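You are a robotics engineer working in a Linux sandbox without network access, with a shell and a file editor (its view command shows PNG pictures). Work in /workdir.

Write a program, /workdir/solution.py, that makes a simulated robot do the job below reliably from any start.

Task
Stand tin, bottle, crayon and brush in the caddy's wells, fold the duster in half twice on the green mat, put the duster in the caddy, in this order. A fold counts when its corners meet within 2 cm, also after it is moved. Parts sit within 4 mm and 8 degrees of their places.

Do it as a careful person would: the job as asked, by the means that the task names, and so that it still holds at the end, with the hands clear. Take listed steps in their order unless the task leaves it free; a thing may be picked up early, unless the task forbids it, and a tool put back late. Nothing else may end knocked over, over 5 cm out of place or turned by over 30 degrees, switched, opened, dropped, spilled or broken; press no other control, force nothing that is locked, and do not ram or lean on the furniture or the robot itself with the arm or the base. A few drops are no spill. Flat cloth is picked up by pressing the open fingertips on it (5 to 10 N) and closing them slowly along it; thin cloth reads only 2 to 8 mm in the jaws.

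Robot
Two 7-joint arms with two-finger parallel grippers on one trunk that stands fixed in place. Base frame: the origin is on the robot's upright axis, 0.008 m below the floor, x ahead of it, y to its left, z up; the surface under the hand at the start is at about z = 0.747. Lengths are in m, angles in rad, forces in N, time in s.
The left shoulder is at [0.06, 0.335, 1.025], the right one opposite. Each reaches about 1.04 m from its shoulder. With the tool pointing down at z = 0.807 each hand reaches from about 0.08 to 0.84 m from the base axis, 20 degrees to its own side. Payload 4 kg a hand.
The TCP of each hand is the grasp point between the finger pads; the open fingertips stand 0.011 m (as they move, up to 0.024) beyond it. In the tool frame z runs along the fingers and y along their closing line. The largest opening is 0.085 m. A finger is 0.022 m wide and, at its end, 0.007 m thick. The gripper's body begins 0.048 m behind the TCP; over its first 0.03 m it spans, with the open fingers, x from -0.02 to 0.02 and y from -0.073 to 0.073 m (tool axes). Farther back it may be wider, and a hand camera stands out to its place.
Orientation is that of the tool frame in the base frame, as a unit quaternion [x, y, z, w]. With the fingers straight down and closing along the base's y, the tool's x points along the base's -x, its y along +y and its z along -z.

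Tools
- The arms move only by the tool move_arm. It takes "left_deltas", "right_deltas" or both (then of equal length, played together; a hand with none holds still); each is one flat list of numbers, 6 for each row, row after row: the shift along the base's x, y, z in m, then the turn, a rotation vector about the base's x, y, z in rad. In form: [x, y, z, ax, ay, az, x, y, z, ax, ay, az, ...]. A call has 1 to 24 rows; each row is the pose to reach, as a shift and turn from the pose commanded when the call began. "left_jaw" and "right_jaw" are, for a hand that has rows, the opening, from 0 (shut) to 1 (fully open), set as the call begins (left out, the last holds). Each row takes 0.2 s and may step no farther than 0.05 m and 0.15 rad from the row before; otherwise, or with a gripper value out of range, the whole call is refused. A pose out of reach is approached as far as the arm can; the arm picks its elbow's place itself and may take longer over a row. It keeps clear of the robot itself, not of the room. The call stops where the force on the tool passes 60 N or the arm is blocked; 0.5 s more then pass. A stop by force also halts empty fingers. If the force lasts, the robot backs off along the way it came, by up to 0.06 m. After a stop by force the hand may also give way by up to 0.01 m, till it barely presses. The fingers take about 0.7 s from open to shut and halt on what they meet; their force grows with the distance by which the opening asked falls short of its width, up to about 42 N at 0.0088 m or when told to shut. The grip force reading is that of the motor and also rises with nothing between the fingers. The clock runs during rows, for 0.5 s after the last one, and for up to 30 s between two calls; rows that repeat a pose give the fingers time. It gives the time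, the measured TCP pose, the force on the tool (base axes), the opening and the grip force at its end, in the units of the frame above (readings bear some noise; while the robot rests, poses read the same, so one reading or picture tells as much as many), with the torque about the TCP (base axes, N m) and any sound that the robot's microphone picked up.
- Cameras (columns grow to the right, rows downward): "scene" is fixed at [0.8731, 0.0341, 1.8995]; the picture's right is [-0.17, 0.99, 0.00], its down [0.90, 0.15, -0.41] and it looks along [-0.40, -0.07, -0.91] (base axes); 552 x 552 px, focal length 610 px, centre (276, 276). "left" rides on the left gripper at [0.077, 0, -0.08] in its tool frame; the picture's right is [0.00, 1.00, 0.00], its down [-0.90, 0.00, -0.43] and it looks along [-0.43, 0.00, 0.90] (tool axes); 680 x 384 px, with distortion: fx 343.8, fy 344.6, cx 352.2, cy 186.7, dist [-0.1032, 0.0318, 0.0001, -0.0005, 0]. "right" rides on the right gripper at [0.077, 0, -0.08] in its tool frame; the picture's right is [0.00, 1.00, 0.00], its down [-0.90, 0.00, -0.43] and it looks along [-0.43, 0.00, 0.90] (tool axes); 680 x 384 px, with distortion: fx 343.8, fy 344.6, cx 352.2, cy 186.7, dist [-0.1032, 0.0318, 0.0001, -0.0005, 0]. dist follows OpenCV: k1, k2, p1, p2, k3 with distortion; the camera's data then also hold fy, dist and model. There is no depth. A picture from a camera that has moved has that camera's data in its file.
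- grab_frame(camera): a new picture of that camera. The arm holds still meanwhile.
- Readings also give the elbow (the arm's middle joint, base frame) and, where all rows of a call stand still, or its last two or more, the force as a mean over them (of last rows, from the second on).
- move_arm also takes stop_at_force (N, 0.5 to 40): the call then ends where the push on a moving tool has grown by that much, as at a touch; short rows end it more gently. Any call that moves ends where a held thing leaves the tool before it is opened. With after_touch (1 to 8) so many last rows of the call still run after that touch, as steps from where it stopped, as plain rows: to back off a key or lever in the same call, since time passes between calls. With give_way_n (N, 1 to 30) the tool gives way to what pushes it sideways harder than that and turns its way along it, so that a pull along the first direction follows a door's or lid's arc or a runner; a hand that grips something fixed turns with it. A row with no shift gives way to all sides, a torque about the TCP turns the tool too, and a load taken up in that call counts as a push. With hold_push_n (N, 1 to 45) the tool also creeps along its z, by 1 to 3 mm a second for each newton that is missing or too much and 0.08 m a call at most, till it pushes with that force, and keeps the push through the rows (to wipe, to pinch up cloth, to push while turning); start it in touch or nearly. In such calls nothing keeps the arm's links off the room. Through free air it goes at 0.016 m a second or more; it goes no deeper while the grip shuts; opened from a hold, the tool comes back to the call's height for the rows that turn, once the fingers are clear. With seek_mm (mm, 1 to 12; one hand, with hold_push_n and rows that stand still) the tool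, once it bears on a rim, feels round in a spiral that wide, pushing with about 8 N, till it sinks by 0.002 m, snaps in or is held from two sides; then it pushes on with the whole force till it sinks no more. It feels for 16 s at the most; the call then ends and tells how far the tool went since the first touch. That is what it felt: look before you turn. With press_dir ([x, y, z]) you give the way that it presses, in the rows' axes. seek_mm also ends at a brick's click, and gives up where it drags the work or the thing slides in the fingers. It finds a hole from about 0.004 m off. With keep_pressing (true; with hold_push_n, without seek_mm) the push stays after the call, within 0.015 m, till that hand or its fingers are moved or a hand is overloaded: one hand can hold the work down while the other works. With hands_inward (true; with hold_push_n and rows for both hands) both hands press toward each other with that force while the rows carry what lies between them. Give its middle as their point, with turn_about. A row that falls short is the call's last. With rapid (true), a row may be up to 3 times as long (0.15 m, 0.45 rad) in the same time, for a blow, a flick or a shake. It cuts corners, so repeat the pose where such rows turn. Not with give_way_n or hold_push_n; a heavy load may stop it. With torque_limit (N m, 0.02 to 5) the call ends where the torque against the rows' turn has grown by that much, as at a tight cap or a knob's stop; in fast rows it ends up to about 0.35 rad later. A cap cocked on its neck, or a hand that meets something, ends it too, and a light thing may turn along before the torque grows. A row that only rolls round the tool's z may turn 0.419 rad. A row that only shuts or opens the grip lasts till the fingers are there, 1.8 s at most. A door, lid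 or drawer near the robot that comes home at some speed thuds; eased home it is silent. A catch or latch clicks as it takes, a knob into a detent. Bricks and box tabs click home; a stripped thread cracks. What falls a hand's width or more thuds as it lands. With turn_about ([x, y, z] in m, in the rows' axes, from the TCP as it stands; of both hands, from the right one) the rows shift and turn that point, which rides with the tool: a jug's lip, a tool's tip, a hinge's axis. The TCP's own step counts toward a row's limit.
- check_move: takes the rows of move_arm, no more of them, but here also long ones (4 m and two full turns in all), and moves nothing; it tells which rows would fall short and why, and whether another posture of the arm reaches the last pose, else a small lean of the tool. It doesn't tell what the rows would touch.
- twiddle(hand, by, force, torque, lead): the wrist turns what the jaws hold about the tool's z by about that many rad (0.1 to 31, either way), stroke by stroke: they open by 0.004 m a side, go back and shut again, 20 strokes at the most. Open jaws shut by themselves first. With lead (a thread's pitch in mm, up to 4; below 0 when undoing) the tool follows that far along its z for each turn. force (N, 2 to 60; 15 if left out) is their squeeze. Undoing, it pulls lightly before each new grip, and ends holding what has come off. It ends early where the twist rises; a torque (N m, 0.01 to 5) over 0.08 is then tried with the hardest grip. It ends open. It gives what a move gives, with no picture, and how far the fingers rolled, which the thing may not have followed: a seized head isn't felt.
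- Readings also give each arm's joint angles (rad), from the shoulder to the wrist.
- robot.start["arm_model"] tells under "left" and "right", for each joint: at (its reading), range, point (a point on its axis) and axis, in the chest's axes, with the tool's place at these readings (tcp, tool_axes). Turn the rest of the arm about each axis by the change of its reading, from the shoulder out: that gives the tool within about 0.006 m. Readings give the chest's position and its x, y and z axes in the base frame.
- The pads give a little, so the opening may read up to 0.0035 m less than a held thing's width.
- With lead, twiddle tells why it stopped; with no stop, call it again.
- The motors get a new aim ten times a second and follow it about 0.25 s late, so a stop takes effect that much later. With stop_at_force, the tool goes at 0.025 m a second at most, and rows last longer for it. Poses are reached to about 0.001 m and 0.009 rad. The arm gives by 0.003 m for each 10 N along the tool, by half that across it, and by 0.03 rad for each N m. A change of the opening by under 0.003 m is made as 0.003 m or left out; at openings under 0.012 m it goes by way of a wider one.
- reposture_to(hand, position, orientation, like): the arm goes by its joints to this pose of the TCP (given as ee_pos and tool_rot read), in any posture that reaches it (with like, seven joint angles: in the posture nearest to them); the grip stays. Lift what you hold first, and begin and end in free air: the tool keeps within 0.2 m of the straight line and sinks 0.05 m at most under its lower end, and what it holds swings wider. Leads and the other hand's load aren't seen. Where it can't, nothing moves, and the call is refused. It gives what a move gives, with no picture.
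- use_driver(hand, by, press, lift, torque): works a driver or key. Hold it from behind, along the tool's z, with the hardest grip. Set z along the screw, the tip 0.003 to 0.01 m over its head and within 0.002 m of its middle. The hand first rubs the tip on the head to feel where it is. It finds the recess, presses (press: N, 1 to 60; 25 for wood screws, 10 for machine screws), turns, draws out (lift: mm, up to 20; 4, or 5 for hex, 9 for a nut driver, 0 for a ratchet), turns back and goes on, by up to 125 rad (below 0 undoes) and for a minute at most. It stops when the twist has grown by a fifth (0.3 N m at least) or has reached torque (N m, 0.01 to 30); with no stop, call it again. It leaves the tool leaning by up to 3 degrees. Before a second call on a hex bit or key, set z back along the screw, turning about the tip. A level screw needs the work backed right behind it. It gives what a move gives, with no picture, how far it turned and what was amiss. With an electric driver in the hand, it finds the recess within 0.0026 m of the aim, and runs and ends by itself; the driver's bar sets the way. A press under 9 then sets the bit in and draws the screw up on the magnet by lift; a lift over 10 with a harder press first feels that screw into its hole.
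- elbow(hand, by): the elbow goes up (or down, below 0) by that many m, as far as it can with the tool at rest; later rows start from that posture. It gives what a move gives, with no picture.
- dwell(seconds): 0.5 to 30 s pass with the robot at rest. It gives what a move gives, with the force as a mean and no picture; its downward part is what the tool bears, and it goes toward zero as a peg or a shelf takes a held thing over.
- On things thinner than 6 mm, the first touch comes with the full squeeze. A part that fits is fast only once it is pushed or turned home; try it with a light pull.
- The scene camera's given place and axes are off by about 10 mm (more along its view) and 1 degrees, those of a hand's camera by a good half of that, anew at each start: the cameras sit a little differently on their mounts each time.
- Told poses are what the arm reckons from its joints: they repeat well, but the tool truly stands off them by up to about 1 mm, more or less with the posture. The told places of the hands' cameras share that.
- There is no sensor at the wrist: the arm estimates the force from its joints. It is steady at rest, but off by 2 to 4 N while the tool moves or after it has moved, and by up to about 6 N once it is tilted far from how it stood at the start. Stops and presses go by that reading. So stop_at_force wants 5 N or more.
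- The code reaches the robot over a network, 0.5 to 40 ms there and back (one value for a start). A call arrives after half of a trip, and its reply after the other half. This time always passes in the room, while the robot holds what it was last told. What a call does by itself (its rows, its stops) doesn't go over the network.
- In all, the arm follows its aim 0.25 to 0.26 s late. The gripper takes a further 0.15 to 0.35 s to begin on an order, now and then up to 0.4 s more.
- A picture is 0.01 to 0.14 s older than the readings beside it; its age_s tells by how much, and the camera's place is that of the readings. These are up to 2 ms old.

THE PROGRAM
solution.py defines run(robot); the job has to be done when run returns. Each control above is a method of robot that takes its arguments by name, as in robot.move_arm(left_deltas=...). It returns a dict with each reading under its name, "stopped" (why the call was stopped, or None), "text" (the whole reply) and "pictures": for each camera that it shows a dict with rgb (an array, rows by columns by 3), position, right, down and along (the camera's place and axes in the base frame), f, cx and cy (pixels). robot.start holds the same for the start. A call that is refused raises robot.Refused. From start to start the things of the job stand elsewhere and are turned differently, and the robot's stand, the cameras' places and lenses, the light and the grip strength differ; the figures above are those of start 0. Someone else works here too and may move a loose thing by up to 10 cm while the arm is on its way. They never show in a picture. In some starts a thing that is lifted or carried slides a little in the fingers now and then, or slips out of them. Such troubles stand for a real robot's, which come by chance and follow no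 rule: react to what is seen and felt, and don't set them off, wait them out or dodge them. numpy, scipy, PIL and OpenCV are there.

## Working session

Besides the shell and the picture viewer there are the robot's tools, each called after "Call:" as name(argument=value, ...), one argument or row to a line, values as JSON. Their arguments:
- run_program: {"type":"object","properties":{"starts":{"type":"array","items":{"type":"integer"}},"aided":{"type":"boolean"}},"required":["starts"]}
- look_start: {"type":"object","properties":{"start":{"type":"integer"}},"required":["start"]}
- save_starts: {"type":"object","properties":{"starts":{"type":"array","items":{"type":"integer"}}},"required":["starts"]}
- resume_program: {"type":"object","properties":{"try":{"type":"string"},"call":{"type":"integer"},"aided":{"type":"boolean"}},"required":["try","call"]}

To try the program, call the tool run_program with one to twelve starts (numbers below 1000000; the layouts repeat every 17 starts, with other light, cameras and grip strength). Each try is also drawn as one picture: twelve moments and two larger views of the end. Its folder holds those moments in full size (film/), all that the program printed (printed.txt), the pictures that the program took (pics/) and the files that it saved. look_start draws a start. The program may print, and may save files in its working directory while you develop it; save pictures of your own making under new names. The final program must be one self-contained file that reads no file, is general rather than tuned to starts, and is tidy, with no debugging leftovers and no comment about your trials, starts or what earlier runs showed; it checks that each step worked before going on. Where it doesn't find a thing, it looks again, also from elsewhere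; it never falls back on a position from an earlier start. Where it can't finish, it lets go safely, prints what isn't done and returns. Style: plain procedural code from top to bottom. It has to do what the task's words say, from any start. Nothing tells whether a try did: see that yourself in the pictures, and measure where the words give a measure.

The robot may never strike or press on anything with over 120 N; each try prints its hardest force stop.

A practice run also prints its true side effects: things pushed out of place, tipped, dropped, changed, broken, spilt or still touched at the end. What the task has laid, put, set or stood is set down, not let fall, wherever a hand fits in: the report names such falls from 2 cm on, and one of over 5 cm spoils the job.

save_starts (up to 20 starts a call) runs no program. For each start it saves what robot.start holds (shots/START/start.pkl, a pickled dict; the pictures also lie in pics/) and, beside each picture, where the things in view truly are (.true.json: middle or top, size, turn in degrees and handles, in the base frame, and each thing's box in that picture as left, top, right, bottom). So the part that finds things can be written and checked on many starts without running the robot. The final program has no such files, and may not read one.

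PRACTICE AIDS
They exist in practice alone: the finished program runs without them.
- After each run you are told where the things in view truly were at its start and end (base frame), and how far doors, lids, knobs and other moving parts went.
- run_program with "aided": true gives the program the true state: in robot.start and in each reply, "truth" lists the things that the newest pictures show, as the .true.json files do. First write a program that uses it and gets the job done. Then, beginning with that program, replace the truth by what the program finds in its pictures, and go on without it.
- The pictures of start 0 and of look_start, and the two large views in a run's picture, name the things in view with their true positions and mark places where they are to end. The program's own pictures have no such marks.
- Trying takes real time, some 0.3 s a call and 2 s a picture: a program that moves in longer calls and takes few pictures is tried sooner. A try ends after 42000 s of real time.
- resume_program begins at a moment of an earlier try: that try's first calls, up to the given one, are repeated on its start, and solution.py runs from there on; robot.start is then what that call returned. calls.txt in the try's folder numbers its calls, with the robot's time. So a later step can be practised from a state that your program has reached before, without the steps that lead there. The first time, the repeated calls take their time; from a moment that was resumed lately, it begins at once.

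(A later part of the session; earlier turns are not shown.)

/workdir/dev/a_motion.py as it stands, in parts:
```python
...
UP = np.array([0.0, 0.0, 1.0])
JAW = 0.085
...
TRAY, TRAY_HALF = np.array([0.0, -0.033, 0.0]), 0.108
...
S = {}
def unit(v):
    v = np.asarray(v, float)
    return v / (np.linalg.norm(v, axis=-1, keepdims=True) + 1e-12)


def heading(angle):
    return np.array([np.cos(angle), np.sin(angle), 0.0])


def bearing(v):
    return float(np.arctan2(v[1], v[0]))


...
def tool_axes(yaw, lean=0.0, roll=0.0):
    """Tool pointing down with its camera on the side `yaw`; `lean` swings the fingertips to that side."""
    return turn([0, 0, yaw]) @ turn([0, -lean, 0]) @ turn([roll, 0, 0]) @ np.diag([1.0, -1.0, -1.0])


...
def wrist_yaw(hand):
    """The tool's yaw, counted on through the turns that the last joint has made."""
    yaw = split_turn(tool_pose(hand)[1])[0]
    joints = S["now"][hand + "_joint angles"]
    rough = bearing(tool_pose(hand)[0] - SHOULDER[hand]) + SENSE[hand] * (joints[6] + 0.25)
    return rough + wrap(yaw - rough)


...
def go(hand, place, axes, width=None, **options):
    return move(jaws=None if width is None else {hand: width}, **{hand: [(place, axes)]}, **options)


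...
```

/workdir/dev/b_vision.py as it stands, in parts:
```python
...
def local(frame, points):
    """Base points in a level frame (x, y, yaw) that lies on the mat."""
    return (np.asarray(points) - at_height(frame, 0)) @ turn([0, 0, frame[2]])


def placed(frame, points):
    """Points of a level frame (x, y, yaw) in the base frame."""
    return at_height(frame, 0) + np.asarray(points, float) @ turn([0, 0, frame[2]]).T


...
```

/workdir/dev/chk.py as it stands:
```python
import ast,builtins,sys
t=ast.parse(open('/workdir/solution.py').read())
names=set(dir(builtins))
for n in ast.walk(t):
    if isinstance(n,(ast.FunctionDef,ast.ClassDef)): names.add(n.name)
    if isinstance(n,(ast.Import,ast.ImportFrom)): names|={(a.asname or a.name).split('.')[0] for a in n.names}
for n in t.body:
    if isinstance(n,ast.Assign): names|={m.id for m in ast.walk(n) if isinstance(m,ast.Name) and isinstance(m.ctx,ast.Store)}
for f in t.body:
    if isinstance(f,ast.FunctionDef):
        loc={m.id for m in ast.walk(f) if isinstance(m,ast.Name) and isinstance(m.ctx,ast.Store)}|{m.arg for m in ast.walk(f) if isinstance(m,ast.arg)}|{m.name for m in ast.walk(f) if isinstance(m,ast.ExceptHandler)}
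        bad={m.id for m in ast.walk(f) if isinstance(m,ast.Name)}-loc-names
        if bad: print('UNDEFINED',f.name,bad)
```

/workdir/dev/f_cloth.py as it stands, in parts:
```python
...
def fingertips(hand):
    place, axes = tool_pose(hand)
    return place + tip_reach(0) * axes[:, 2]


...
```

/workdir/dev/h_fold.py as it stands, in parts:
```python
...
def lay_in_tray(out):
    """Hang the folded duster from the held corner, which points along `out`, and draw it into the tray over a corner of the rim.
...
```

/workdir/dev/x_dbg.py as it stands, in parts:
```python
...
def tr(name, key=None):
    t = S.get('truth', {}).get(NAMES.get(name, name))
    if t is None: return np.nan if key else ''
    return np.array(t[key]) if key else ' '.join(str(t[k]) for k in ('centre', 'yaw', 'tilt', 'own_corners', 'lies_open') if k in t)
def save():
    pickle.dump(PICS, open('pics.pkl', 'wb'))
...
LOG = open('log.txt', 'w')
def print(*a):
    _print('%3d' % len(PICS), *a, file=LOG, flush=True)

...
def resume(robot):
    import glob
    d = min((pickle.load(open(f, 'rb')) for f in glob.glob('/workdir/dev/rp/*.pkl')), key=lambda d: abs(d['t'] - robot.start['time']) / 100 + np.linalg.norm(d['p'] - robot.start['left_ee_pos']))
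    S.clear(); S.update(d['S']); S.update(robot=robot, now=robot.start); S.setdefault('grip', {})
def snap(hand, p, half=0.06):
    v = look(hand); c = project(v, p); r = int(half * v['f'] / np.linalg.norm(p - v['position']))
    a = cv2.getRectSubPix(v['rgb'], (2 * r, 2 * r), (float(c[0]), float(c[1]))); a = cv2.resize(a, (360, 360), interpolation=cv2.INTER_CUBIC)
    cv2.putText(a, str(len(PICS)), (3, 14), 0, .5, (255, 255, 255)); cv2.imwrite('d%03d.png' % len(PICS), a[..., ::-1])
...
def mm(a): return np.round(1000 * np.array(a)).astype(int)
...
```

```bash
cd /workdir; cat dev/b_vision.py; cat dev/mk.sh dev/rp.py dev/y12.py dev/y15.py; ls dev
```

```text
# ---------------------------------------------------------------- pictures

def look(camera):
    """A new picture, with the pose of the hand that took it."""
    reply = S["robot"].grab_frame(camera=camera)
    view = dict(reply["pictures"][camera], camera=camera)
    view["hands"] = {hand: tool_pose(hand) + (opening(hand),) for hand in HANDS}
    keep(view, reply)  # DBG
    return view


def camera_pose(view):
    """The camera's place and axes (as rows), corrected for how it sits on its mount."""
    mount = S["mount"][view["camera"]]
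    axes = np.array([view["right"], view["down"], view["along"]])
    return view["position"] + mount[:3] @ axes, turn(mount[3:]).T @ axes


def lens(view):
    matrix = np.array([[view["f"], 0, view["cx"] - 0.5], [0, view.get("fy", view["f"]), view["cy"] - 0.5], [0, 0, 1]])
    return matrix, np.array(view.get("dist", np.zeros(5)), float)


def project(view, points):
    place, axes = camera_pose(view)
    matrix, (k1, k2, p1, p2, k3) = lens(view)
    local = (np.asarray(points) - place) @ axes.T
    depth = np.maximum(local[..., 2], 0.005)
    x, y = np.clip(local[..., 0] / depth, -3, 3), np.clip(local[..., 1] / depth, -3, 3)
    r = x * x + y * y
    bulge = 1 + r * (k1 + r * (k2 + r * k3))
    return np.stack([matrix[0, 2] + matrix[0, 0] * (x * bulge + 2 * p1 * x * y + p2 * (r + 2 * x * x)),
                     matrix[1, 2] + matrix[1, 1] * (y * bulge + 2 * p2 * x * y + p1 * (r + 2 * y * y))], -1)


def sample(image, pixels):
    """The image's values at these pixels, zero outside it."""
    grid = np.asarray(pixels, np.float32)
    flat = grid.reshape(-1, 2)
    padded = np.pad(flat, ((0, -len(flat) % 1024), (0, 0))).reshape(-1, 1024, 2)
    values = cv2.remap(np.asarray(image, np.float32), padded, None, cv2.INTER_LINEAR)
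    return values.reshape((-1,) + image.shape[2:])[:len(flat)].reshape(grid.shape[:-1] + image.shape[2:])


def finger_parts(width):
    """The gripper as convex pieces, in tool axes."""
    tip, inner = tip_reach(width), width / 2
    levels = [(0.011, inner, inner + 0.008, tip), (0.011, inner, inner + 0.016, tip - 0.016), (0.012, inner, inner + 0.018, tip - 0.036)]
    links = [(0.015, inner, inner + 0.034, tip - 0.036), (0.02, inner, inner + 0.036, tip - 0.045), (0.02, 0.0, 0.073, -0.07), (0.02, 0.0, 0.073, -0.08)]
    return [np.array([[sx * x, side * y, z] for x, y0, y1, z in part for sx in (-1, 1) for y in (y0, y1)])
            for side in (-1, 1) for part in (levels, links)]


def unhidden(view):
    """1 where no gripper stands in the way in this picture."""
    if "unhidden" not in view:
        hidden = np.zeros(view["rgb"].shape[:2], np.uint8)
        for hand, (place, axes, width) in view["hands"].items():
            parts = finger_parts(width)
            if hand != view["camera"]:
                parts += [np.array([[x, y, z] for x in (-0.045, 0.095) for y in (-0.05, 0.05) for z in (-0.07, -0.36)])]
            for part in parts:
                points = place + part @ axes.T
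                if hand == view["camera"] or ((points - view["position"]) @ view["along"]).min() > 0.02:
                    cv2.fillConvexPoly(hidden, cv2.convexHull(project(view, points).astype(np.int32)), 1)
        view["unhidden"] = 1.0 - cv2.dilate(hidden, np.ones((9, 9))).astype(np.float32)
    return view["unhidden"]


def colours(view):
    """Masks of the colours that the mat and the things of the job have."""
    if "colours" not in view:
        rgb = cv2.GaussianBlur(view["rgb"].astype(np.float32) / 255, (0, 0), 0.7)
        hue, sat, value = cv2.split(cv2.cvtColor(rgb, cv2.COLOR_RGB2HSV))
        hue = np.where(hue > 330, hue - 360, hue)
        green = (hue > 80) & (hue < 168) & (sat > 0.1)
        level = np.median(value[green]) if green.sum() > 2000 else 0.5
        view["colours"] = {
            "green": green & (value > 0.3 * level),
            "yellow": (hue > 41) & (hue < 72) & ((sat > 0.45) | (sat > 0.15) & (value > 1.3 * level)),
            "cloth": (hue > 38) & (hue < 70) & (sat > 0.15),
            "cloth aloft": (hue > 41) & (hue < 70) & (sat > 0.17),
            "tan": np.where(value < 0.99, (hue > 29) & (hue < 46), (hue > 31) & (hue < 58)) & (sat > 0.28) & (value > 0.9 * level),
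            "caddy": (hue > 10) & (hue < 33) & (sat > 0.25),
            "brown": (hue > 2) & (hue < 36) & (sat > 0.3) & (value < 1.2 * level),
            "orange": (hue > 5) & (hue < 28) & (sat > 0.35) & (value > 0.85 * level),
            "white": (sat < 0.22) & (value > 1.15 * level) & ~(green & (value < 1.5 * level)) | (sat < 0.1) & (value > 0.9 * level),
            "grey": (sat < 0.35) & ~green,
            "black": (value < 0.9 * level) & (sat < 0.42) & ~green | (value < 0.35 * level)}
        view["colours"]["metal"] = view["colours"]["white"] | view["colours"]["grey"] & (value > 0.8 * level)
    return view["colours"]


def level_grid(centre, half, step, height):
    """A square of points at this height over the mat; rows run along x, columns along y."""
    offsets = np.arange(-half, half, step)
    x, y = np.meshgrid(centre[0] + offsets, centre[1] + offsets, indexing="ij")
    return np.stack([x, y, np.full_like(x, S["table"] + height)], -1)


def colour_map(views, colour, grid):
    """For each grid point, the share of the views that show it in this colour, and whether any shows it."""
    hits, seen = 0.0, 0.0
    for view in views:
        pixels = project(view, grid)
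        hits = hits + sample(colours(view)[colour] * unhidden(view), pixels)
        seen = seen + sample(unhidden(view), pixels)
    return hits / np.maximum(seen, 0.5), seen > 0.5


def largest_patch(mask):
    labels, count = ndimage.label(mask)
    return labels == 1 + np.argmax(np.bincount(labels.ravel())[1:]) if count else np.zeros(mask.shape, bool)


def local(frame, points):
    """Base points in a level frame (x, y, yaw) that lies on the mat."""
    return (np.asarray(points) - at_height(frame, 0)) @ turn([0, 0, frame[2]])


def placed(frame, points):
    """Points of a level frame (x, y, yaw) in the base frame."""
    return at_height(frame, 0) + np.asarray(points, float) @ turn([0, 0, frame[2]]).T


def find_edges(image, pixels, normals, reach, falling=False):
    """The clearest colour step within `reach` pixels along each normal, and its size."""
    offsets = np.arange(-reach - 1.5, reach + 1.51, 0.5)
    across = normals[:, None] * offsets[:, None]
    along = normals[:, None, ::-1] * [1, -1]
    profile = sum(sample(image, pixels[:, None] + across + k * along) for k in (-1, 0, 1)) / 3
    steps = profile[:, :-4] - profile[:, 4:]
    steps = steps if falling else np.linalg.norm(steps, axis=-1)
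    offsets = offsets[2:-2]
    peaks = (steps[:, 1:-1] >= steps[:, :-2]) & (steps[:, 1:-1] >= steps[:, 2:])
    liking = np.sqrt(np.maximum(steps[:, 1:-1], 0)) * peaks * np.exp(-0.5 * (offsets[1:-1] / reach) ** 2)
    best, each = 1 + liking.argmax(1), np.arange(len(pixels))
    before, size, after = steps[each, best - 1], steps[each, best], steps[each, best + 1]
    fine = np.clip(0.25 * (after - before) / np.maximum(2 * size - before - after, 1e-3), -0.25, 0.25)
    return pixels + normals * (offsets[best] + fine)[:, None], size * (liking.max(1) > 0)


def picture_normals(view, points, tangents):
    """Where the points fall in the picture, and the direction to the right of their tangents there."""
    pixels = project(view, points)
    return pixels, unit(project(view, points + 0.0005 * tangents) - pixels)[:, ::-1] * [-1, 1]


# ---------------------------------------------------------------- mat, caddy and cameras

def outline(half_x, half_y, radius, z, spacing):
    """Points and tangents anticlockwise round a rectangle whose corners are rounded with this radius."""
    points, tangents = [], []
    for quarter, (sx, sy) in enumerate([(1, 1), (-1, 1), (-1, -1), (1, -1)]):
        corner = np.array([sx * half_x, sy * half_y, z])
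        count = int(np.ceil(radius * np.pi / 2 / spacing))
        for angle in (quarter + (np.arange(count) + 0.5) / max(count, 1)) * np.pi / 2:
            points.append(corner + radius * heading(angle))
            tangents.append(heading(angle + np.pi / 2))
        length = 2 * (half_y if quarter % 2 else half_x)
        count = int(length / spacing)
        for part in (np.arange(count) + 0.5) / max(count, 1):
            tangents.append(heading((quarter + 2) * np.pi / 2))
            points.append(corner + radius * heading((quarter + 1) * np.pi / 2) + part * length * tangents[-1])
    return np.array(points), np.array(tangents)


def caddy_edges():
    """The edges of the caddy's top face, each with the face on the left of its tangent."""
    points, tangents = outline(*CADDY_HALF, 0, CADDY_TOP, 0.008)
    holes = [(TRAY, outline(TRAY_HALF, TRAY_HALF, 0, CADDY_TOP, 0.008))]
    holes += [([thing["well"], WELL_ROW, 0], outline(*thing["rim"], CADDY_TOP, 0.003)) for thing in THINGS.values()]
    return (np.vstack([points] + [rim[0] + centre for centre, rim in holes]),
            np.vstack([tangents] + [-rim[1] for _, rim in holes]))


def match_caddy(view, frame, search):
    """The caddy's edges in this picture, sought up to `search` pixels from where the frame puts them."""
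    points, tangents = caddy_edges()
    pixels, normals = picture_normals(view, placed(frame, points), tangents @ turn([0, 0, frame[2]]).T)
    red = view["rgb"][..., 0].astype(np.float32)
    soft = cv2.GaussianBlur(red, (0, 0), 1.2)
    slopes = np.dstack(np.gradient(soft)[::-1]) * unhidden(view)[..., None]
    arms = pixels - np.median(pixels, 0)
    steps = np.arange(-search, search + 1, 2.0)
    shifts = np.stack(np.meshgrid(steps, steps), -1).reshape(-1, 1, 2)
    warps = [(0, 0)] if search < 15 else [(grow, twist) for grow in (-0.06, -0.03, 0, 0.03, 0.06) for twist in (-0.015, 0.015)]
    best = -1.0
    for grow, twist in warps:
        warped = pixels + grow * arms + twist * arms[:, ::-1] * [-1, 1]
        scores = np.clip(-(sample(slopes, warped[::2] + shifts) * normals[::2]).sum(-1), 0, 6).sum(1)
        if scores.max() > best:
            best, guess = scores.max(), warped + shifts[scores.argmax()]
    x, y = np.clip(arms / 200, -3, 3).T
    one, zero = np.ones_like(x), np.zeros_like(x)
    flow = np.array([[one, zero, x, y, zero, zero, x * x, x * y], [zero, one, zero, zero, x, y, x * y, y * y]]).transpose(2, 0, 1)
    lever = (normals[:, :, None] * flow).sum(1)
    for reach in (5, 3, 2, 2):
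        seen = (sample(unhidden(view), guess + 4 * normals) > 0.99) & (sample(unhidden(view), guess - 4 * normals) > 0.99)
        found, size = find_edges(red, guess, normals, reach, falling=True)
        errors = ((found - guess) * normals).sum(1)
        weights = seen * (size > 7) / (1 + (3 * errors / reach) ** 2)
        guess = guess + flow @ np.linalg.solve(lever.T @ (weights[:, None] * lever) + 0.1 * np.eye(8), lever.T @ (weights * errors))
    good = seen & (size > 7) & (np.abs(errors) < 1.0)
    return dict(view=view, points=points[good], pixels=found[good], normals=normals[good], share=good.sum() / max(seen.sum(), 60))


def edge_errors(matches, frame):
    return np.concatenate([((project(m["view"], placed(frame, m["points"])) - m["pixels"]) * m["normals"]).sum(1) for m in matches])


def fit_caddy(view, frame, search):
    """The caddy's frame from its edges in this picture, and the share of them that was found."""
    match = match_caddy(view, frame, search)
    if len(match["points"]) > 20:
        frame = least_squares(lambda f: edge_errors([match], f), frame, loss="soft_l1", x_scale=0.005).x
    return frame, match["share"]


def calibrate(views, frame, felt=None):
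    """Work out the cameras' mounts, the mat's height (unless it was felt) and the caddy's frame from these pictures of the caddy."""
    cameras = sorted({view["camera"] for view in views})

    def misfit(values, matches):
        S["table"] = felt or values[3]
        S["mount"].update(zip(cameras, values[4:].reshape(-1, 6)))
        return np.r_[edge_errors(matches, values), values[4:] / np.tile(np.repeat([0.005, 0.009], 3), len(cameras)) * 2]

    values = np.concatenate([frame, [S["table"]]] + [S["mount"][camera] for camera in cameras])
    for search in (36, 16, 4):
        matches = [match for match in (match_caddy(view, values, search) for view in views) if match["share"] > 0.6]
        if len(matches) < 3:
            return None
        values = least_squares(misfit, values, args=(matches,), loss="soft_l1", f_scale=2.0, x_scale=0.005).x
        spread = np.median(np.abs(misfit(values, matches)))
    return values[:3] if spread < 0.6 and len(matches) >= len(views) - 1 else None


def rough_caddy(views):
    """The caddy's frame, but for a half turn, as that of a patch of its colour and size with green round it."""
    grid = level_grid(S["mat"], 0.6, 0.004, 0.02)
    on_mat = (np.abs(local(S["mat"], grid)[..., :2]) < MAT_HALF + 0.01).all(-1)
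    wood = (colour_map(views, "caddy", grid)[0] * on_mat - colour_map(views, "green", grid)[0]).astype(np.float32)
    best = (0.0, None)
    for yaw in np.radians(np.arange(0, 180, 2)):
        out = (np.abs(local([0, 0, yaw], level_grid([0, 0], 0.22, 0.004, 0))[..., :2]) - CADDY_HALF).max(-1)
        pattern = (out < 0) * (0.3 + (out > -0.02)) - (out > 0.004) * (out < 0.024)
        scores = cv2.filter2D(wood, -1, (pattern / np.abs(pattern).sum()).astype(np.float32), borderType=cv2.BORDER_CONSTANT)
        if scores.max() > max(best[0], 0.3):
            best = (scores.max(), np.r_[grid.reshape(-1, 3)[scores.argmax(), :2], yaw])
    return best[1]


def find_caddy(view):
    """The caddy's frame from a picture that shows it whole, or None."""
    rough = rough_caddy([view])
    if rough is None:
        return None
    frame, share = max((fit_caddy(view, rough + [0, 0, half_turn], 20) for half_turn in (0, np.pi)), key=lambda fit: fit[1])
    return frame if share > 0.5 else None


def find_mat(views):
    """The mat's frame, from its near and its left edge: x points away from the robot."""
    grid = level_grid([0.6, 0.0], 0.9, 0.004, 0.0)
    share, seen = colour_map(views, "green", grid)
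    patch = ndimage.binary_fill_holes(largest_patch(ndimage.binary_opening(share > 0.4, np.ones((4, 4)))))
    if patch.sum() < 10000:
        return None
    border = grid[patch & ndimage.binary_dilation(seen & ~patch)]

    def straightness(yaw):
        return sum((np.histogram(line, np.arange(-1.3, 1.3, 0.008))[0] ** 2.0).sum() for line in local([0, 0, yaw], border).T[:2])

    yaw = max(np.radians(np.arange(-44.75, 45, 0.5)), key=straightness)
    spread = local([0, 0, yaw], grid[patch])
    middle = placed([0, 0, yaw], [np.percentile(spread[:, 0], 0.2) + MAT_HALF[0], np.percentile(spread[:, 1], 99.8) - MAT_HALF[1], 0])
    return np.array([middle[0], middle[1], yaw])
#!/bin/bash
cd /workdir; rm -rf dev/count; mkdir dev/count; cat dev/[a-h]_*.py dev/x_dbg.py ${1:-dev/z_run.py} > solution.py; python3 -m py_compile solution.py; python3 dev/chk.py; date
import sys,pickle
for a in sys.argv[1:]:
    R,n=a.split(':'); n=int(n)
    P=pickle.load(open('/workdir/runs/%s/pics.pkl'%R,'rb'))[n-1]
    l=[l for l in open('/workdir/runs/%s/calls.txt'%R) if 'grab_frame' in l]
    N=len(pickle.load(open('/workdir/runs/%s/pics.pkl'%R,'rb')))
    pickle.dump(dict(S=P['S'],t=P['t'],p=P['hands']['left'][0]),open('/workdir/dev/rp/%s_%d.pkl'%(R,n),'wb'))
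    print(R,n,P['t'],l[n-1+len(l)-N].strip()[:50])


def run(robot):
    resume(robot)
    try:
        centre = at_height(S["work"], 0)
        S['v'] = [dict(deep=0.016), dict(deep=0.022), dict(deep=0.012)][turn_number()]
        sight = see_duster(centre)
        middle, crease, size = bounds(sight, -heading(bearing(centre + [0.2, 0, 0])))
        print('result', stow_duster(sight, crease))
    except Exception as e:
        import traceback; traceback.print_exc(file=LOG)
    finally:
        save()


def run(robot):
    resume(robot)
    real = carry_cloth
    def watch(hands, steps, slack=0.0, **o):
        groups = [steps] if len(steps) == 5 else [[s] for s in steps]
        for g in groups:
            ok = real(hands, g, slack, **o)
            for h in HANDS[::-1]:
                v = look(h); a = np.ascontiguousarray(v['rgb'][:360, 172:532]); cv2.putText(a, str(len(PICS)), (3, 14), 0, .5, (255, 255, 255)); cv2.imwrite('d%03d.png' % len(PICS), a[..., ::-1])
            l, r = fingertips('left'), fingertips('right'); c = tr('duster', 'own_corners')
            print('stage', mm(r[2] - S['table']), mm(np.linalg.norm(l - r)), mm(local([*((l + r) / 2)[:2], bearing(l - r) - np.pi / 2], c)).tolist())
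        return ok
    globals()['carry_cloth'] = watch
    try:
        tips = spread_duster(at_height(S["work"], 0), False)
        fold_once(tips)
    except Exception:
        import traceback; traceback.print_exc(file=LOG)
    save()
a_motion.py
b_vision.py
c_things.py
cal.pkl
chk.py
count
d_stand.py
e1.py
e2.py
e3.py
e_sight.py
f1.py
f_cloth.py
fan.py
full.py
g_air.py
g_spread.py
h_fold.py
held.pkl
jaws.py
l.sh
last.sh
m0.png
m1.png
m2.png
meas.py
mk.sh
mont.py
off.py
off2.py
old_f_spread.txt
old_g_spread.txt
old_g_spread2.txt
old_h_fold.txt
old_h_fold2.txt
r.sh
rp
rp.py
s.py
sub.py
t.png
t1.py
t2.py
t3.py
t4.py
t5.py
t6.py
t7.py
t8.py
t9.py
tag.py
tile.py
v.sh
v2.py
w.sh
x_dbg.py
y1.py
y10.py
y11.py
y12.py
y13.py
y14.py
y15.py
y2.py
y3.py
y4.py
y5.py
y6.py
y7.py
y8.py
y9.py
z_run.py
zoom.py
```

```bash
cd /workdir; for s in 152 153 154 157 159; do echo == $s; grep -E "FOLD2|nipped|raised|under|on pad|traced \[|lifted|LAID|STOWED|own " runs/113_start$s/log.txt | cut -c1-260; done; python3 dev/rp.py 113_start157:74 113_start159:100
```

```text
== 152
 67    traced [15 17] [[-305, -2, 15], [-2, 2, 1], [1, -3, 0], [-305, -2, 14]] [0.0847, 0.002]
 71    down [[-3, -5, 21], [5, 0, 1], [7, -4, 0], [-4, -6, 22]] [0.002, 0.002]
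 76 FOLD2 [0.162 0.159] area 0.255 gaps [6, 7, 4, 2, 7, 6] z [ 7.  1. -0.  7.] [[1, 0, 7], [-1, 2, 1], [1, -2, 0], [-1, 0, 7]]
 77    nipped [[-7, -3, 6], [-9, -3, 1], [-7, -6, 0], [-9, -4, 7]] [0.0032, 0.0853]
 78    raised [[-46, -25, 6], [-48, -24, 1], [-46, -28, 0], [-48, -25, 7]] [0.0029, 0.0853]
 80    under [[-47, -24, 6], [-49, -24, 1], [-47, -26, 0], [-50, -24, 6]] [0.0029, 0.0853]
 81 on pad [15 14]
 82    traced [[-47, -24, 6], [-49, -24, 1], [-47, -27, 0], [-50, -24, 6]] [0.0029, 0.0853]
 84    lifted 0.00 [[-41, -29, 6], [-41, -30, 1], [-40, -31, 0], [-46, -27, 6]] [0.0853, 0.0029]
 84 LAID 0.0032
 86 STOWED [0.158 0.161] area 0.248 gaps [6, 7, 2, 5, 7, 8] z [12.  6.  5. 11.] 0.096 off [-8 -7  1] turn 5
 86    own [[1, 0, 12], [2, 1, 6], [0, 0, 5], [-4, -2, 11]]
== 153
 97    traced [18 18] [[-313, 9, 14], [-310, 8, 12], [-5, 4, 0], [-8, 6, 0]] [0.0853, 0.0021]
101    down [[-12, 0, 22], [-14, 1, 16], [-7, 4, 1], [-11, 7, 0]] [0.0021, 0.0021]
106 FOLD2 [0.165 0.155] area 0.248 gaps [2, 4, 5, 11, 8, 9] z [7. 5. 1. 0.] [[4, -2, 7], [2, -2, 5], [-1, 1, 1], [-4, 3, 0]]
107    nipped [[1, -6, 7], [-1, -7, 5], [-3, -4, 1], [-7, -2, 0]] [0.0032, 0.0848]
108    raised [[-39, -26, 7], [-40, -25, 5], [-42, -23, 1], [-46, -22, 0]] [0.0027, 0.0848]
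110    under [[-41, -22, 7], [-40, -24, 5], [-43, -22, 1], [-46, -21, 0]] [0.0027, 0.0848]
111 on pad [19  7]
112    traced [[-41, -22, 7], [-40, -24, 5], [-43, -22, 1], [-46, -21, 0]] [0.0027, 0.0848]
114    lifted 0.00 [[-39, -25, 6], [-36, -27, 6], [-38, -25, 1], [-42, -24, 0]] [0.0853, 0.0027]
114 LAID 0.0027
116 STOWED [0.153 0.163] area 0.243 gaps [3, 7, 7, 6, 8, 7] z [11. 11.  5.  5.] 0.095 off [-11  -5   1] turn 2
116    own [[-2, -1, 11], [1, 0, 11], [2, 4, 5], [-2, -3, 5]]
== 154
 66    traced [15 11] [[-8, -1, 6], [-11, -3, 4], [-315, -6, 18], [-311, -6, 15]] [0.0853, 0.0022]
 70    down [[1, -2, 2], [-2, -2, 0], [-11, -2, 23], [-12, 0, 16]] [0.0022, 0.0022]
 75 FOLD2 [0.165 0.158] area 0.255 gaps [2, 3, 7, 7, 6, 6] z [4. 3. 5. 4.] [[2, -3, 4], [-1, -3, 3], [1, 3, 5], [-2, 3, 4]]
 76    nipped [[-3, -7, 4], [-7, -9, 2], [-4, -1, 5], [-7, -1, 3]] [0.0043, 0.0853]
 77    raised [[-42, -29, 4], [-44, -31, 2], [-43, -24, 5], [-46, -24, 4]] [0.004, 0.0853]
 79    under [[-43, -28, 4], [-45, -30, 2], [-45, -21, 5], [-47, -22, 3]] [0.004, 0.0853]
 80 on pad [22  8]
 81    traced [[-43, -28, 4], [-45, -30, 2], [-45, -21, 5], [-47, -22, 4]] [0.004, 0.0853]
 83    lifted 0.00 [[-34, -36, 4], [-37, -38, 2], [-38, -27, 4], [-39, -29, 3]] [0.0853, 0.0029]
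 83 LAID 0.0029
 85 STOWED [0.161 0.16 ] area 0.245 gaps [5, 1, 12, 13, 15, 10] z [10.  8.  9.  9.] 0.091 off [-6 -3  1] turn 6
 85    own [[8, 2, 10], [5, -2, 8], [-7, 1, 9], [-6, 0, 9]]
== 157
 57    traced [ 8 18] [[-1, -21, 1], [-310, 23, 10], [-316, 24, 14], [-10, -5, 2]] [0.0851, 0.002]
 61    down [[4, -19, 1], [-5, -4, 13], [-3, -5, 19], [-8, -3, 1]] [0.002, 0.002]
 66 FOLD2 [0.164 0.162] area 0.253 gaps [16, 14, 4, 19, 17, 10] z [1. 1. 2. 1.] [[3, -12, 1], [1, 5, 1], [5, 5, 2], [-9, 3, 1]]
 67    nipped [[-4, -18, 2], [-5, 0, 1], [-2, 0, 2], [-16, -3, 1]] [0.0023, 0.0848]
 68    raised [[-25, -69, 2], [-24, -52, 1], [-21, -51, 2], [-35, -52, 1]] [0.002, 0.0848]
 70    under [[-24, -65, 2], [-24, -47, 1], [-21, -47, 2], [-34, -49, 1]] [0.002, 0.0848]
 71 on pad [22 13]
 72    traced [[-24, -65, 2], [-24, -47, 1], [-21, -47, 2], [-34, -49, 1]] [0.002, 0.0848]
 74    lifted 0.06 [[-21, -71, 2], [-21, -52, 1], [-18, -52, 2], [-31, -54, 1]] [0.0848, 0.0023]
 74 LAID 0.0023
 76 STOWED [0.164 0.16 ] area 0.248 gaps [24, 170, 8, 155, 25, 163] z [6. 6. 7. 6.] 0.094 off [-10   2   1] turn -5
 76    own [[22, 29, 6], [1, 42, 6], [6, 48, 7], [-29, -119, 6]]
== 159
 83    traced [14 14] [[-316, 0, 19], [-11, 5, 1], [-6, 3, 8], [-312, -11, 16]] [0.0852, 0.0021]
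 87    down [[-7, -5, 29], [-1, 6, 1], [3, 4, 8], [-7, -12, 19]] [0.0021, 0.0021]
 92 FOLD2 [0.16  0.156] area 0.242 gaps [12, 10, 7, 10, 5, 14] z [10.  1.  6.  5.] [[3, 1, 10], [-5, 4, 1], [1, 2, 6], [1, -8, 5]]
 93    nipped [[-7, 1, 9], [-14, 2, 1], [-8, 1, 6], [-8, -9, 5]] [0.0033, 0.0852]
 94    raised [[-38, -26, 9], [-46, -24, 1], [-40, -26, 6], [-40, -35, 5]] [0.0027, 0.0852]
 96    under [[-40, -23, 9], [-46, -22, 1], [-40, -23, 6], [-41, -33, 5]] [0.0027, 0.0852]
 97 on pad [22 10]
 98    traced [[-40, -23, 9], [-46, -22, 1], [-41, -24, 6], [-41, -33, 5]] [0.0027, 0.0852]
100    lifted 0.00 [[-36, -27, 9], [-40, -28, 1], [-35, -29, 7], [-36, -37, 6]] [0.0852, 0.0027]
100 LAID 0.0027
102 STOWED [0.159 0.163] area 0.250 gaps [63, 11, 65, 6, 10, 57] z [10.  6. 11.  8.] 0.091 off [-3 -2  1] turn 6
102    own [[-6, 16, 10], [6, -46, 6], [3, 20, 11], [-3, 11, 8]]
113_start157 74 513.2 300 513.3 s grab_frame
113_start159 100 765.3 439 765.3 s grab_frame
```

```bash
cd /workdir; grep -h -A1 "STOWED" runs/1[01][0-9]_*/log.txt runs/09*/log.txt | grep -v "^--" | cut -c1-200 | tail -80; cat dev/w.sh
```

```text
 12 STOWED [0.156 0.16 ] area 0.240 gaps [8, 2, 13, 10, 8, 14] z [14. 15.  6.  6.] 0.101 off [ 15 -13   9]
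 12    own [[3, -1, 14], [-3, -6, 15], [1, 3, 6], [0, 5, 6]]
 12 STOWED [0.154 0.161] area 0.239 gaps [9, 1, 15, 8, 8, 15] z [12. 14.  6.  6.] 0.102 off [ 21 -10   9]
 12    own [[3, -1, 12], [-4, -8, 14], [1, 4, 6], [0, 5, 6]]
 17 STOWED [0.162 0.163] area 0.256 gaps [3, 2, 15, 12, 12, 15] z [14. 16.  6.  7.] 0.105 off [ -9 -15   1] turn 6
 17    own [[0, -4, 14], [2, -6, 16], [-2, 4, 6], [-1, 6, 7]]
 84 STOWED [0.155 0.164] area 0.239 gaps [23, 10, 19, 8, 9, 18] z [ 6. 12. 11. 11.] 0.1 off [26 -4  1] turn 5
 84    own [[4, 7, 6], [-7, -13, 12], [6, 0, 11], [-3, 5, 11]]
 88 STOWED [0.161 0.169] area 0.254 gaps [27, 23, 6, 3, 26, 24] z [ 7.  5. 11.  6.] 0.09 off [9 4 1] turn 4
 88    own [[11, 8, 7], [-10, -8, 5], [-11, -5, 11], [10, 5, 6]]
 70 STOWED [0.166 0.157] area 0.252 gaps [14, 14, 17, 3, 13, 11] z [ 6. 11.  9.  7.] 0.101 off [16 13  1] turn 2
 70    own [[-1, 5, 6], [-6, -7, 11], [11, -2, 9], [-3, 3, 7]]
 78 STOWED [0.155 0.168] area 0.247 gaps [12, 24, 4, 14, 15, 20] z [6. 7. 8. 6.] 0.099 off [18  6  1] turn 5
 78    own [[5, 5, 6], [-7, 0, 7], [-10, 2, 8], [12, -7, 6]]
 93 STOWED [0.157 0.162] area 0.249 gaps [10, 18, 2, 8, 10, 18] z [10.  6.  6. 13.] 0.098 off [11 11  1] turn 2
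 93    own [[0, -3, 10], [0, 7, 6], [2, 6, 6], [-2, -10, 13]]
 87 STOWED [0.157 0.163] area 0.248 gaps [4, 10, 2, 6, 4, 10] z [7. 7. 5. 8.] 0.095 off [16 -3  1] turn 5
 87    own [[-1, 0, 7], [3, 2, 7], [4, 0, 5], [-6, -2, 8]]
 84 STOWED [0.153 0.161] area 0.238 gaps [8, 2, 4, 7, 7, 2] z [8. 6. 9. 8.] 0.099 off [23  2  1] turn 3
 84    own [[3, 5, 8], [0, -3, 6], [-2, 0, 9], [-1, -2, 8]]
 86 STOWED [0.158 0.161] area 0.248 gaps [6, 7, 2, 5, 7, 8] z [12.  6.  5. 11.] 0.096 off [-8 -7  1] turn 5
 86    own [[1, 0, 12], [2, 1, 6], [0, 0, 5], [-4, -2, 11]]
116 STOWED [0.153 0.163] area 0.243 gaps [3, 7, 7, 6, 8, 7] z [11. 11.  5.  5.] 0.095 off [-11  -5   1] turn 2
116    own [[-2, -1, 11], [1, 0, 11], [2, 4, 5], [-2, -3, 5]]
 85 STOWED [0.161 0.16 ] area 0.245 gaps [5, 1, 12, 13, 15, 10] z [10.  8.  9.  9.] 0.091 off [-6 -3  1] turn 6
 85    own [[8, 2, 10], [5, -2, 8], [-7, 1, 9], [-6, 0, 9]]
 76 STOWED [0.164 0.16 ] area 0.248 gaps [24, 170, 8, 155, 25, 163] z [6. 6. 7. 6.] 0.094 off [-10   2   1] turn -5
 76    own [[22, 29, 6], [1, 42, 6], [6, 48, 7], [-29, -119, 6]]
102 STOWED [0.159 0.163] area 0.250 gaps [63, 11, 65, 6, 10, 57] z [10.  6. 11.  8.] 0.091 off [-3 -2  1] turn 6
102    own [[-6, 16, 10], [6, -46, 6], [3, 20, 11], [-3, 11, 8]]
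  2 STOWED gaps [6, 3, 11, 7, 6, 11] z [7. 8. 1. 1.] [0.162 0.158]
  3    pinched [[-1, -2, 7], [-6, -3, 9], [3, 2, 1], [1, 4, 1]] 0.0036
 11 STOWED gaps [6, 1, 135, 140, 141, 135] z [1. 2. 1. 2.] [0.159 0.227]
  7 STOWED gaps [10, 5, 17, 12, 17, 15] z [12. 15.  6.  6.] [[8, -3, 12], [-1, -8, 15], [-6, 6, 6], [-1, 5, 6]]
  9 STOWED gaps [4, 2, 9, 6, 5, 9] z [6. 8. 1. 1.] [[1, -1, 6], [-2, -4, 8], [2, 2, 1], [-1, 3, 1]]
  7 STOWED gaps [17, 53, 262, 238, 279, 221] z [6. 9. 1. 1.] [[107, 80, 6], [96, 66, 9], [-129, -70, 1], [-75, -75, 1]]
  7 STOWED gaps [37, 81, 216, 171, 253, 134] z [6. 6. 1. 1.] [[114, 18, 6], [78, 7, 6], [-137, -17, 1], [-56, -7, 1]]
  7 STOWED gaps [46, 12, 20, 37, 29, 23] z [ 8. 13.  6.  6.] [[1, 27, 8], [10, -18, 13], [0, -2, 6], [-11, -8, 6]]
  9 STOWED gaps [49, 12, 55, 12, 17, 43] z [1. 3. 1. 1.] [[12, -8, 1], [-12, 35, 3], [0, -20, 1], [0, -7, 1]]
  9 STOWED gaps [20, 25, 51, 32, 55, 35] z [1. 2. 1. 1.] [[9, 22, 1], [-11, 20, 2], [-6, -32, 1], [7, -10, 1]]
  2 STOWED gaps [6, 3, 11, 7, 6, 11] z [7. 8. 1. 1.] [0.162 0.158]
  3    pinched [[-3, -3, 6], [-9, -4, 8], [0, -2, 1], [-3, 1, 1]] 0.0039
 12 STOWED gaps [17, 2, 27, 14, 12, 29] z [9. 9. 1. 1.] [0.163 0.157]
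 13    pinched [[-6, -5, 10], [-22, -4, 9], [4, 2, 1], [5, 3, 1]] 0.0045
 22 STOWED gaps [7, 4, 16, 20, 19, 18] z [ 7. 10.  1.  2.] [0.16 0.16]
 12 STOWED [0.322 0.164] area 0.331 gaps [13, 9, 223, 232, 235, 220] z [6. 9. 1. 2.] 0.176 off [-64  13  15]
 12    own [[109, 50, 6], [100, 40, 9], [-108, -42, 1], [-102, -49, 2]]
#!/bin/bash
# w.sh scale ncols run[:first[:last]]... ; only the pictures of rounds unless ALL=1
cd /workdir; python3 - "$@" <<'P'
import sys,glob,cv2,re,os,numpy as np
sc,nc=float(sys.argv[1]),int(sys.argv[2]); ims=[]
for a in sys.argv[3:]:
    R,*ab=a.split(':'); ab=[int(x) for x in ab]+[0,9999][len(ab):]; R='runs/'+R
    ns={int(l.split()[0]) for l in open(R+'/log.txt') if re.search('ROUND|FOLD|STOWED',l)}
    ims+=[cv2.imread(f) for f in sorted(glob.glob(R+'/d[0-9]*.png')) for n in [int(f.split('/d')[-1][:3])] if ab[0]<=n<=ab[1] and (os.environ.get('ALL') or n in ns)]
    if not os.environ.get('PACK'): ims+=[np.zeros((360,360,3),np.uint8)]*(-len(ims)%nc)
ims+=[np.zeros((360,360,3),np.uint8)]*(-len(ims)%nc)
o=np.vstack([np.hstack(ims[i:i+nc]) for i in range(0,len(ims),nc)]);cv2.imwrite('dev/t.png',cv2.resize(o,None,fx=sc,fy=sc,interpolation=cv2.INTER_AREA))
P
```

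```bash
cd /workdir; cat > dev/y16.py <<'E'


def run(robot):
    resume(robot)
    real = carry_cloth
    out = heading(wrist_yaw("right") - np.pi / 2)
    tray = placed(S["caddy"], TRAY)
    def eye(target):
        d = unit((target - [0.3, 0.5, 0]) * [1, 1, 0])
        axes = tool_axes(bearing(d), 1.45)
        place = target - 0.3 * d + 0.13 * UP - axes @ [0.077, 0, -0.08]
        place[2] = max(place[2], S['table'] + 0.13)
        go('left', place, axes, JAW, speed=0.24)
    def watch(hands, steps, **o):
        groups = [steps[:1], steps[1:]] if len(steps) == 5 else [[s] for s in steps]
        for g in groups:
            ok = real(hands, g, **o)
            r = fingertips('right'); mid = r - 0.1 * UP; mid[2] = max(mid[2], S['table'] + 0.04)
            eye(mid); snap('left', mid, 0.14)
            c = tr('duster', 'own_corners')
            print('stage', mm(r[2] - S['table']), mm(local([*r[:2], wrist_yaw("right") - np.pi / 2], c)).tolist())
        return ok
    globals()['carry_cloth'] = watch
    try:
        print(lay_in_tray(out))
    except Exception:
        import traceback; traceback.print_exc(file=LOG)
    save()
E
dev/mk.sh dev/y16.py
```

```text
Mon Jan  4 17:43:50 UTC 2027
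```

Call:
resume_program(
  try="113_start157",
  call=300,
  aided=true,
)

```text
start 157: the program ran to its end; ended at 576 s after 48 calls; force stops 0; side effects: none; picture: runs/114_start157/film.png
truly, at the start (base frame, m): caddy middle [0.743, -0.21, 0.754], turned 94.0 degrees; wax tin middle [0.628, -0.019, 0.755], turned -160.0 degrees; oil bottle middle [0.593, 0.092, 0.78], turned 9.0 degrees; filler crayon middle [0.527, -0.165, 0.774], turned 31.0 degrees; buffing brush middle [0.426, 0.028, 0.757], turned 114.0 degrees; duster middle [0.47, 0.297, 0.759], its own corners [[0.595, 0.311, 0.744], [0.495, 0.295, 0.741], [0.363, 0.205, 0.741], [0.486, 0.342, 0.741]], 25% lying open; green mat top [0.686, 0.054, 0.741], turned 102.0 degrees; caddy top [0.776, -0.208, 0.746], turned -86.0 degrees; scrap tray middle [0.374, 0.489, 0.752], turned -78.0 degrees; drawer pull middle [0.538, -0.534, 0.761], turned -78.0 degrees
truly, at the end (base frame, m): caddy middle [0.743, -0.21, 0.754], turned 94.0 degrees; wax tin middle [0.634, -0.296, 0.767], turned 176.0 degrees; oil bottle middle [0.63, -0.234, 0.792], turned 26.0 degrees; filler crayon middle [0.627, -0.183, 0.786], turned 83.0 degrees; buffing brush middle [0.623, -0.127, 0.769], turned -176.0 degrees; duster middle [0.781, -0.198, 0.75], its own corners [[0.838, -0.283, 0.746], [0.86, -0.276, 0.746], [0.863, -0.282, 0.747], [0.759, -0.147, 0.746]], 28% lying open; green mat top [0.686, 0.054, 0.741], turned 102.0 degrees; caddy top [0.776, -0.208, 0.746], turned -86.0 degrees; short divider middle [0.728, -0.463, 0.756], turned -78.0 degrees; short divider middle [0.737, -0.505, 0.756], turned -78.0 degrees; drawer side middle [0.745, -0.547, 0.769], turned -78.0 degrees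; drawer side middle [0.755, -0.591, 0.769], turned -78.0 degrees; long divider middle [0.617, -0.543, 0.756], turned -78.0 degrees
```

```bash
cd /workdir; grep -E "stage|STOWED" runs/114_start157/log.txt | cut -c1-200; ALL=1 dev/w.sh 0.9 5 114_start157
```

```text
  1 stage 72 [[-21, 89, 3], [-36, 104, 3], [-36, 106, 4], [-44, 96, 1]]
  2 stage 195 [[51, 53, 107], [48, 64, 89], [12, 98, 100], [76, 4, 52]]
  3 stage 297 [[58, 41, 208], [56, 51, 191], [40, 83, 204], [71, -21, 146]]
  4 stage 309 [[57, 41, 220], [55, 51, 203], [37, 84, 216], [71, -19, 159]]
  5 stage 314 [[68, -3, 232], [70, 9, 215], [68, 43, 237], [30, -65, 145]]
  6 stage 234 [[69, 2, 151], [70, 13, 134], [67, 51, 156], [36, -63, 66]]
  7 stage 211 [[68, 4, 128], [68, 17, 111], [66, 53, 132], [43, -56, 45]]
  8 stage 202 [[65, 9, 117], [65, 21, 100], [61, 62, 121], [29, -52, 34]]
  9 stage 199 [[66, 11, 114], [65, 24, 97], [60, 64, 117], [23, -54, 33]]
 10 stage 187 [[64, 8, 99], [59, 20, 80], [56, 63, 100], [1, -53, 28]]
 11 stage 105 [[-5, 50, 6], [-30, 61, 6], [-30, 67, 6], [-89, -43, 6]]
 12 stage 34 [[-55, 91, 6], [-74, 103, 6], [-72, 109, 7], [-105, -58, 6]]
 13 stage 20 [[-56, 91, 6], [-76, 104, 6], [-73, 109, 7], [-107, -58, 6]]
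 15 STOWED [0.165 0.161] area 0.249 gaps [23, 170, 6, 157, 25, 163] z [6. 6. 7. 6.] 0.095 off [-9  3  1] turn -5
```

View /workdir/dev/t.png

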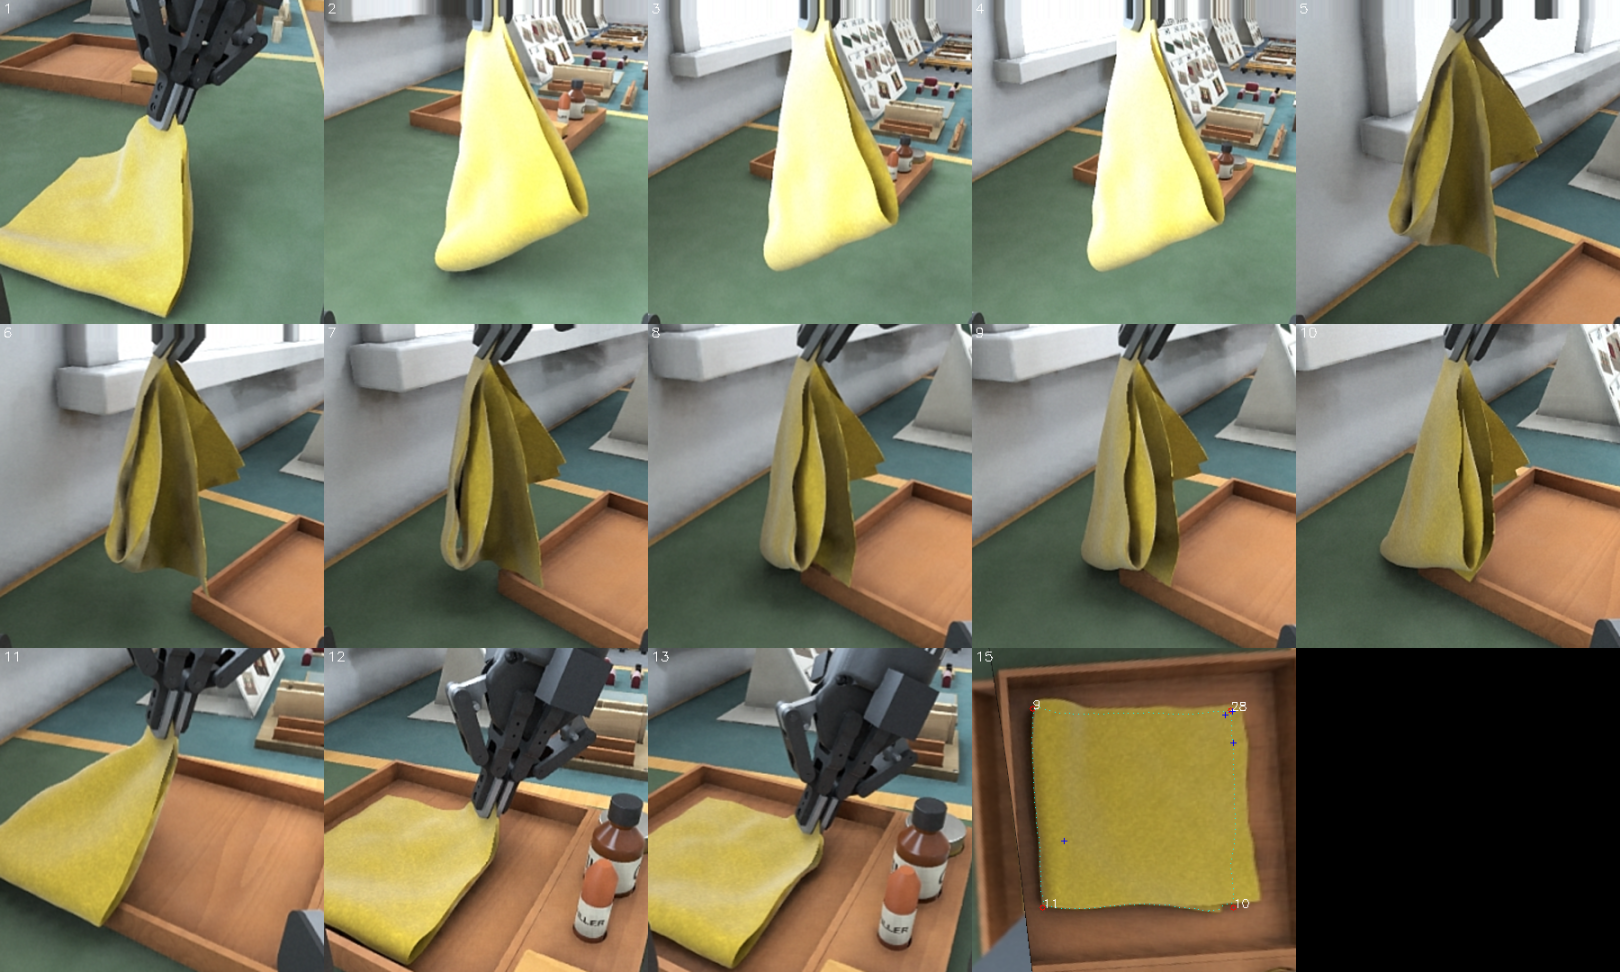

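Call:
resume_program(
  try="113_start159",
  call=439,
  aided=true,
)

```text
start 159: the program ran to its end; ended at 830 s after 48 calls; force stops 0; side effects: none; picture: runs/115_start159/film.png
truly, at the start (base frame, m): caddy middle [0.56, -0.394, 0.757], turned -94.0 degrees; wax tin middle [0.687, -0.182, 0.759], turned 175.0 degrees; oil bottle middle [0.567, -0.223, 0.784], turned -139.0 degrees; filler crayon middle [0.671, -0.087, 0.777], turned -92.0 degrees; buffing brush middle [0.472, -0.118, 0.761], turned -67.0 degrees; duster middle [0.602, 0.101, 0.765], its own corners [[0.708, 0.139, 0.747], [0.63, 0.099, 0.745], [0.484, 0.029, 0.745], [0.631, 0.167, 0.745]], 24% lying open; green mat top [0.725, -0.088, 0.744], turned 87.0 degrees; caddy top [0.527, -0.392, 0.749], turned 86.0 degrees; drawer pull middle [0.436, -0.62, 0.765], turned -93.0 degrees; short divider middle [0.637, -0.599, 0.76], turned -93.0 degrees; long divider middle [0.51, -0.649, 0.76], turned -93.0 degrees; short divider middle [0.635, -0.641, 0.76], turned -93.0 degrees; drawer pull middle [0.433, -0.68, 0.765], turned -93.0 degrees; drawer side middle [0.633, -0.684, 0.772], turned -93.0 degrees; drawer side middle [0.631, -0.729, 0.772], turned -93.0 degrees
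truly, at the end (base frame, m): caddy middle [0.56, -0.394, 0.757], turned -94.0 degrees; wax tin middle [0.679, -0.322, 0.771], turned 159.0 degrees; oil bottle middle [0.675, -0.384, 0.796], turned -111.0 degrees; filler crayon middle [0.672, -0.435, 0.789], turned -168.0 degrees; buffing brush middle [0.668, -0.492, 0.773], turned 176.0 degrees; duster middle [0.521, -0.39, 0.753], its own corners [[0.588, -0.311, 0.754], [0.549, -0.359, 0.75], [0.597, -0.314, 0.754], [0.586, -0.315, 0.752]], 26% lying open; green mat top [0.725, -0.088, 0.744], turned 87.0 degrees; caddy top [0.527, -0.392, 0.749], turned 86.0 degrees; drawer pull middle [0.436, -0.62, 0.765], turned -93.0 degrees; long divider middle [0.51, -0.649, 0.76], turned -93.0 degrees; short divider middle [0.637, -0.599, 0.76], turned -93.0 degrees; short divider middle [0.635, -0.641, 0.76], turned -93.0 degrees; drawer pull middle [0.433, -0.68, 0.765], turned -93.0 degrees; drawer side middle [0.633, -0.684, 0.772], turned -93.0 degrees; drawer side middle [0.631, -0.729, 0.772], turned -93.0 degrees
```

```bash
cd /workdir; grep -E "stage|STOWED" runs/115_start159/log.txt | cut -c1-200; PACK=1 ALL=1 dev/w.sh 0.75 6 115_start159 113_start157:50:66
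```

```text
  1 stage 73 [[-55, 102, 8], [-56, 98, 1], [-52, 101, 8], [-48, 94, 7]]
  2 stage 195 [[16, 87, 92], [47, 41, 77], [26, 88, 94], [17, 82, 95]]
  3 stage 298 [[23, 84, 200], [46, 20, 180], [36, 80, 200], [23, 80, 202]]
  4 stage 309 [[23, 85, 212], [46, 19, 191], [36, 81, 212], [23, 80, 214]]
  5 stage 306 [[17, 87, 202], [44, 53, 189], [28, 85, 201], [17, 82, 204]]
  6 stage 226 [[17, 88, 123], [45, 52, 109], [27, 84, 121], [18, 82, 124]]
  7 stage 204 [[14, 89, 101], [43, 54, 87], [23, 86, 99], [14, 83, 102]]
  8 stage 196 [[19, 85, 91], [51, 36, 79], [30, 83, 91], [19, 80, 93]]
  9 stage 192 [[19, 84, 87], [51, 38, 75], [30, 82, 87], [19, 79, 88]]
 10 stage 180 [[16, 76, 70], [41, 41, 60], [31, 72, 70], [17, 71, 71]]
 11 stage 106 [[-71, 83, 20], [-62, 27, 15], [-61, 91, 21], [-68, 79, 20]]
 12 stage 34 [[-93, 94, 10], [-82, 33, 6], [-85, 99, 10], [-91, 89, 8]]
 13 stage 20 [[-94, 93, 10], [-84, 32, 6], [-86, 98, 10], [-92, 89, 8]]
 15 STOWED [0.158 0.162] area 0.248 gaps [61, 11, 65, 4, 9, 57] z [10.  6. 10.  8.] 0.09 off [-3 -2  1] turn 6
```

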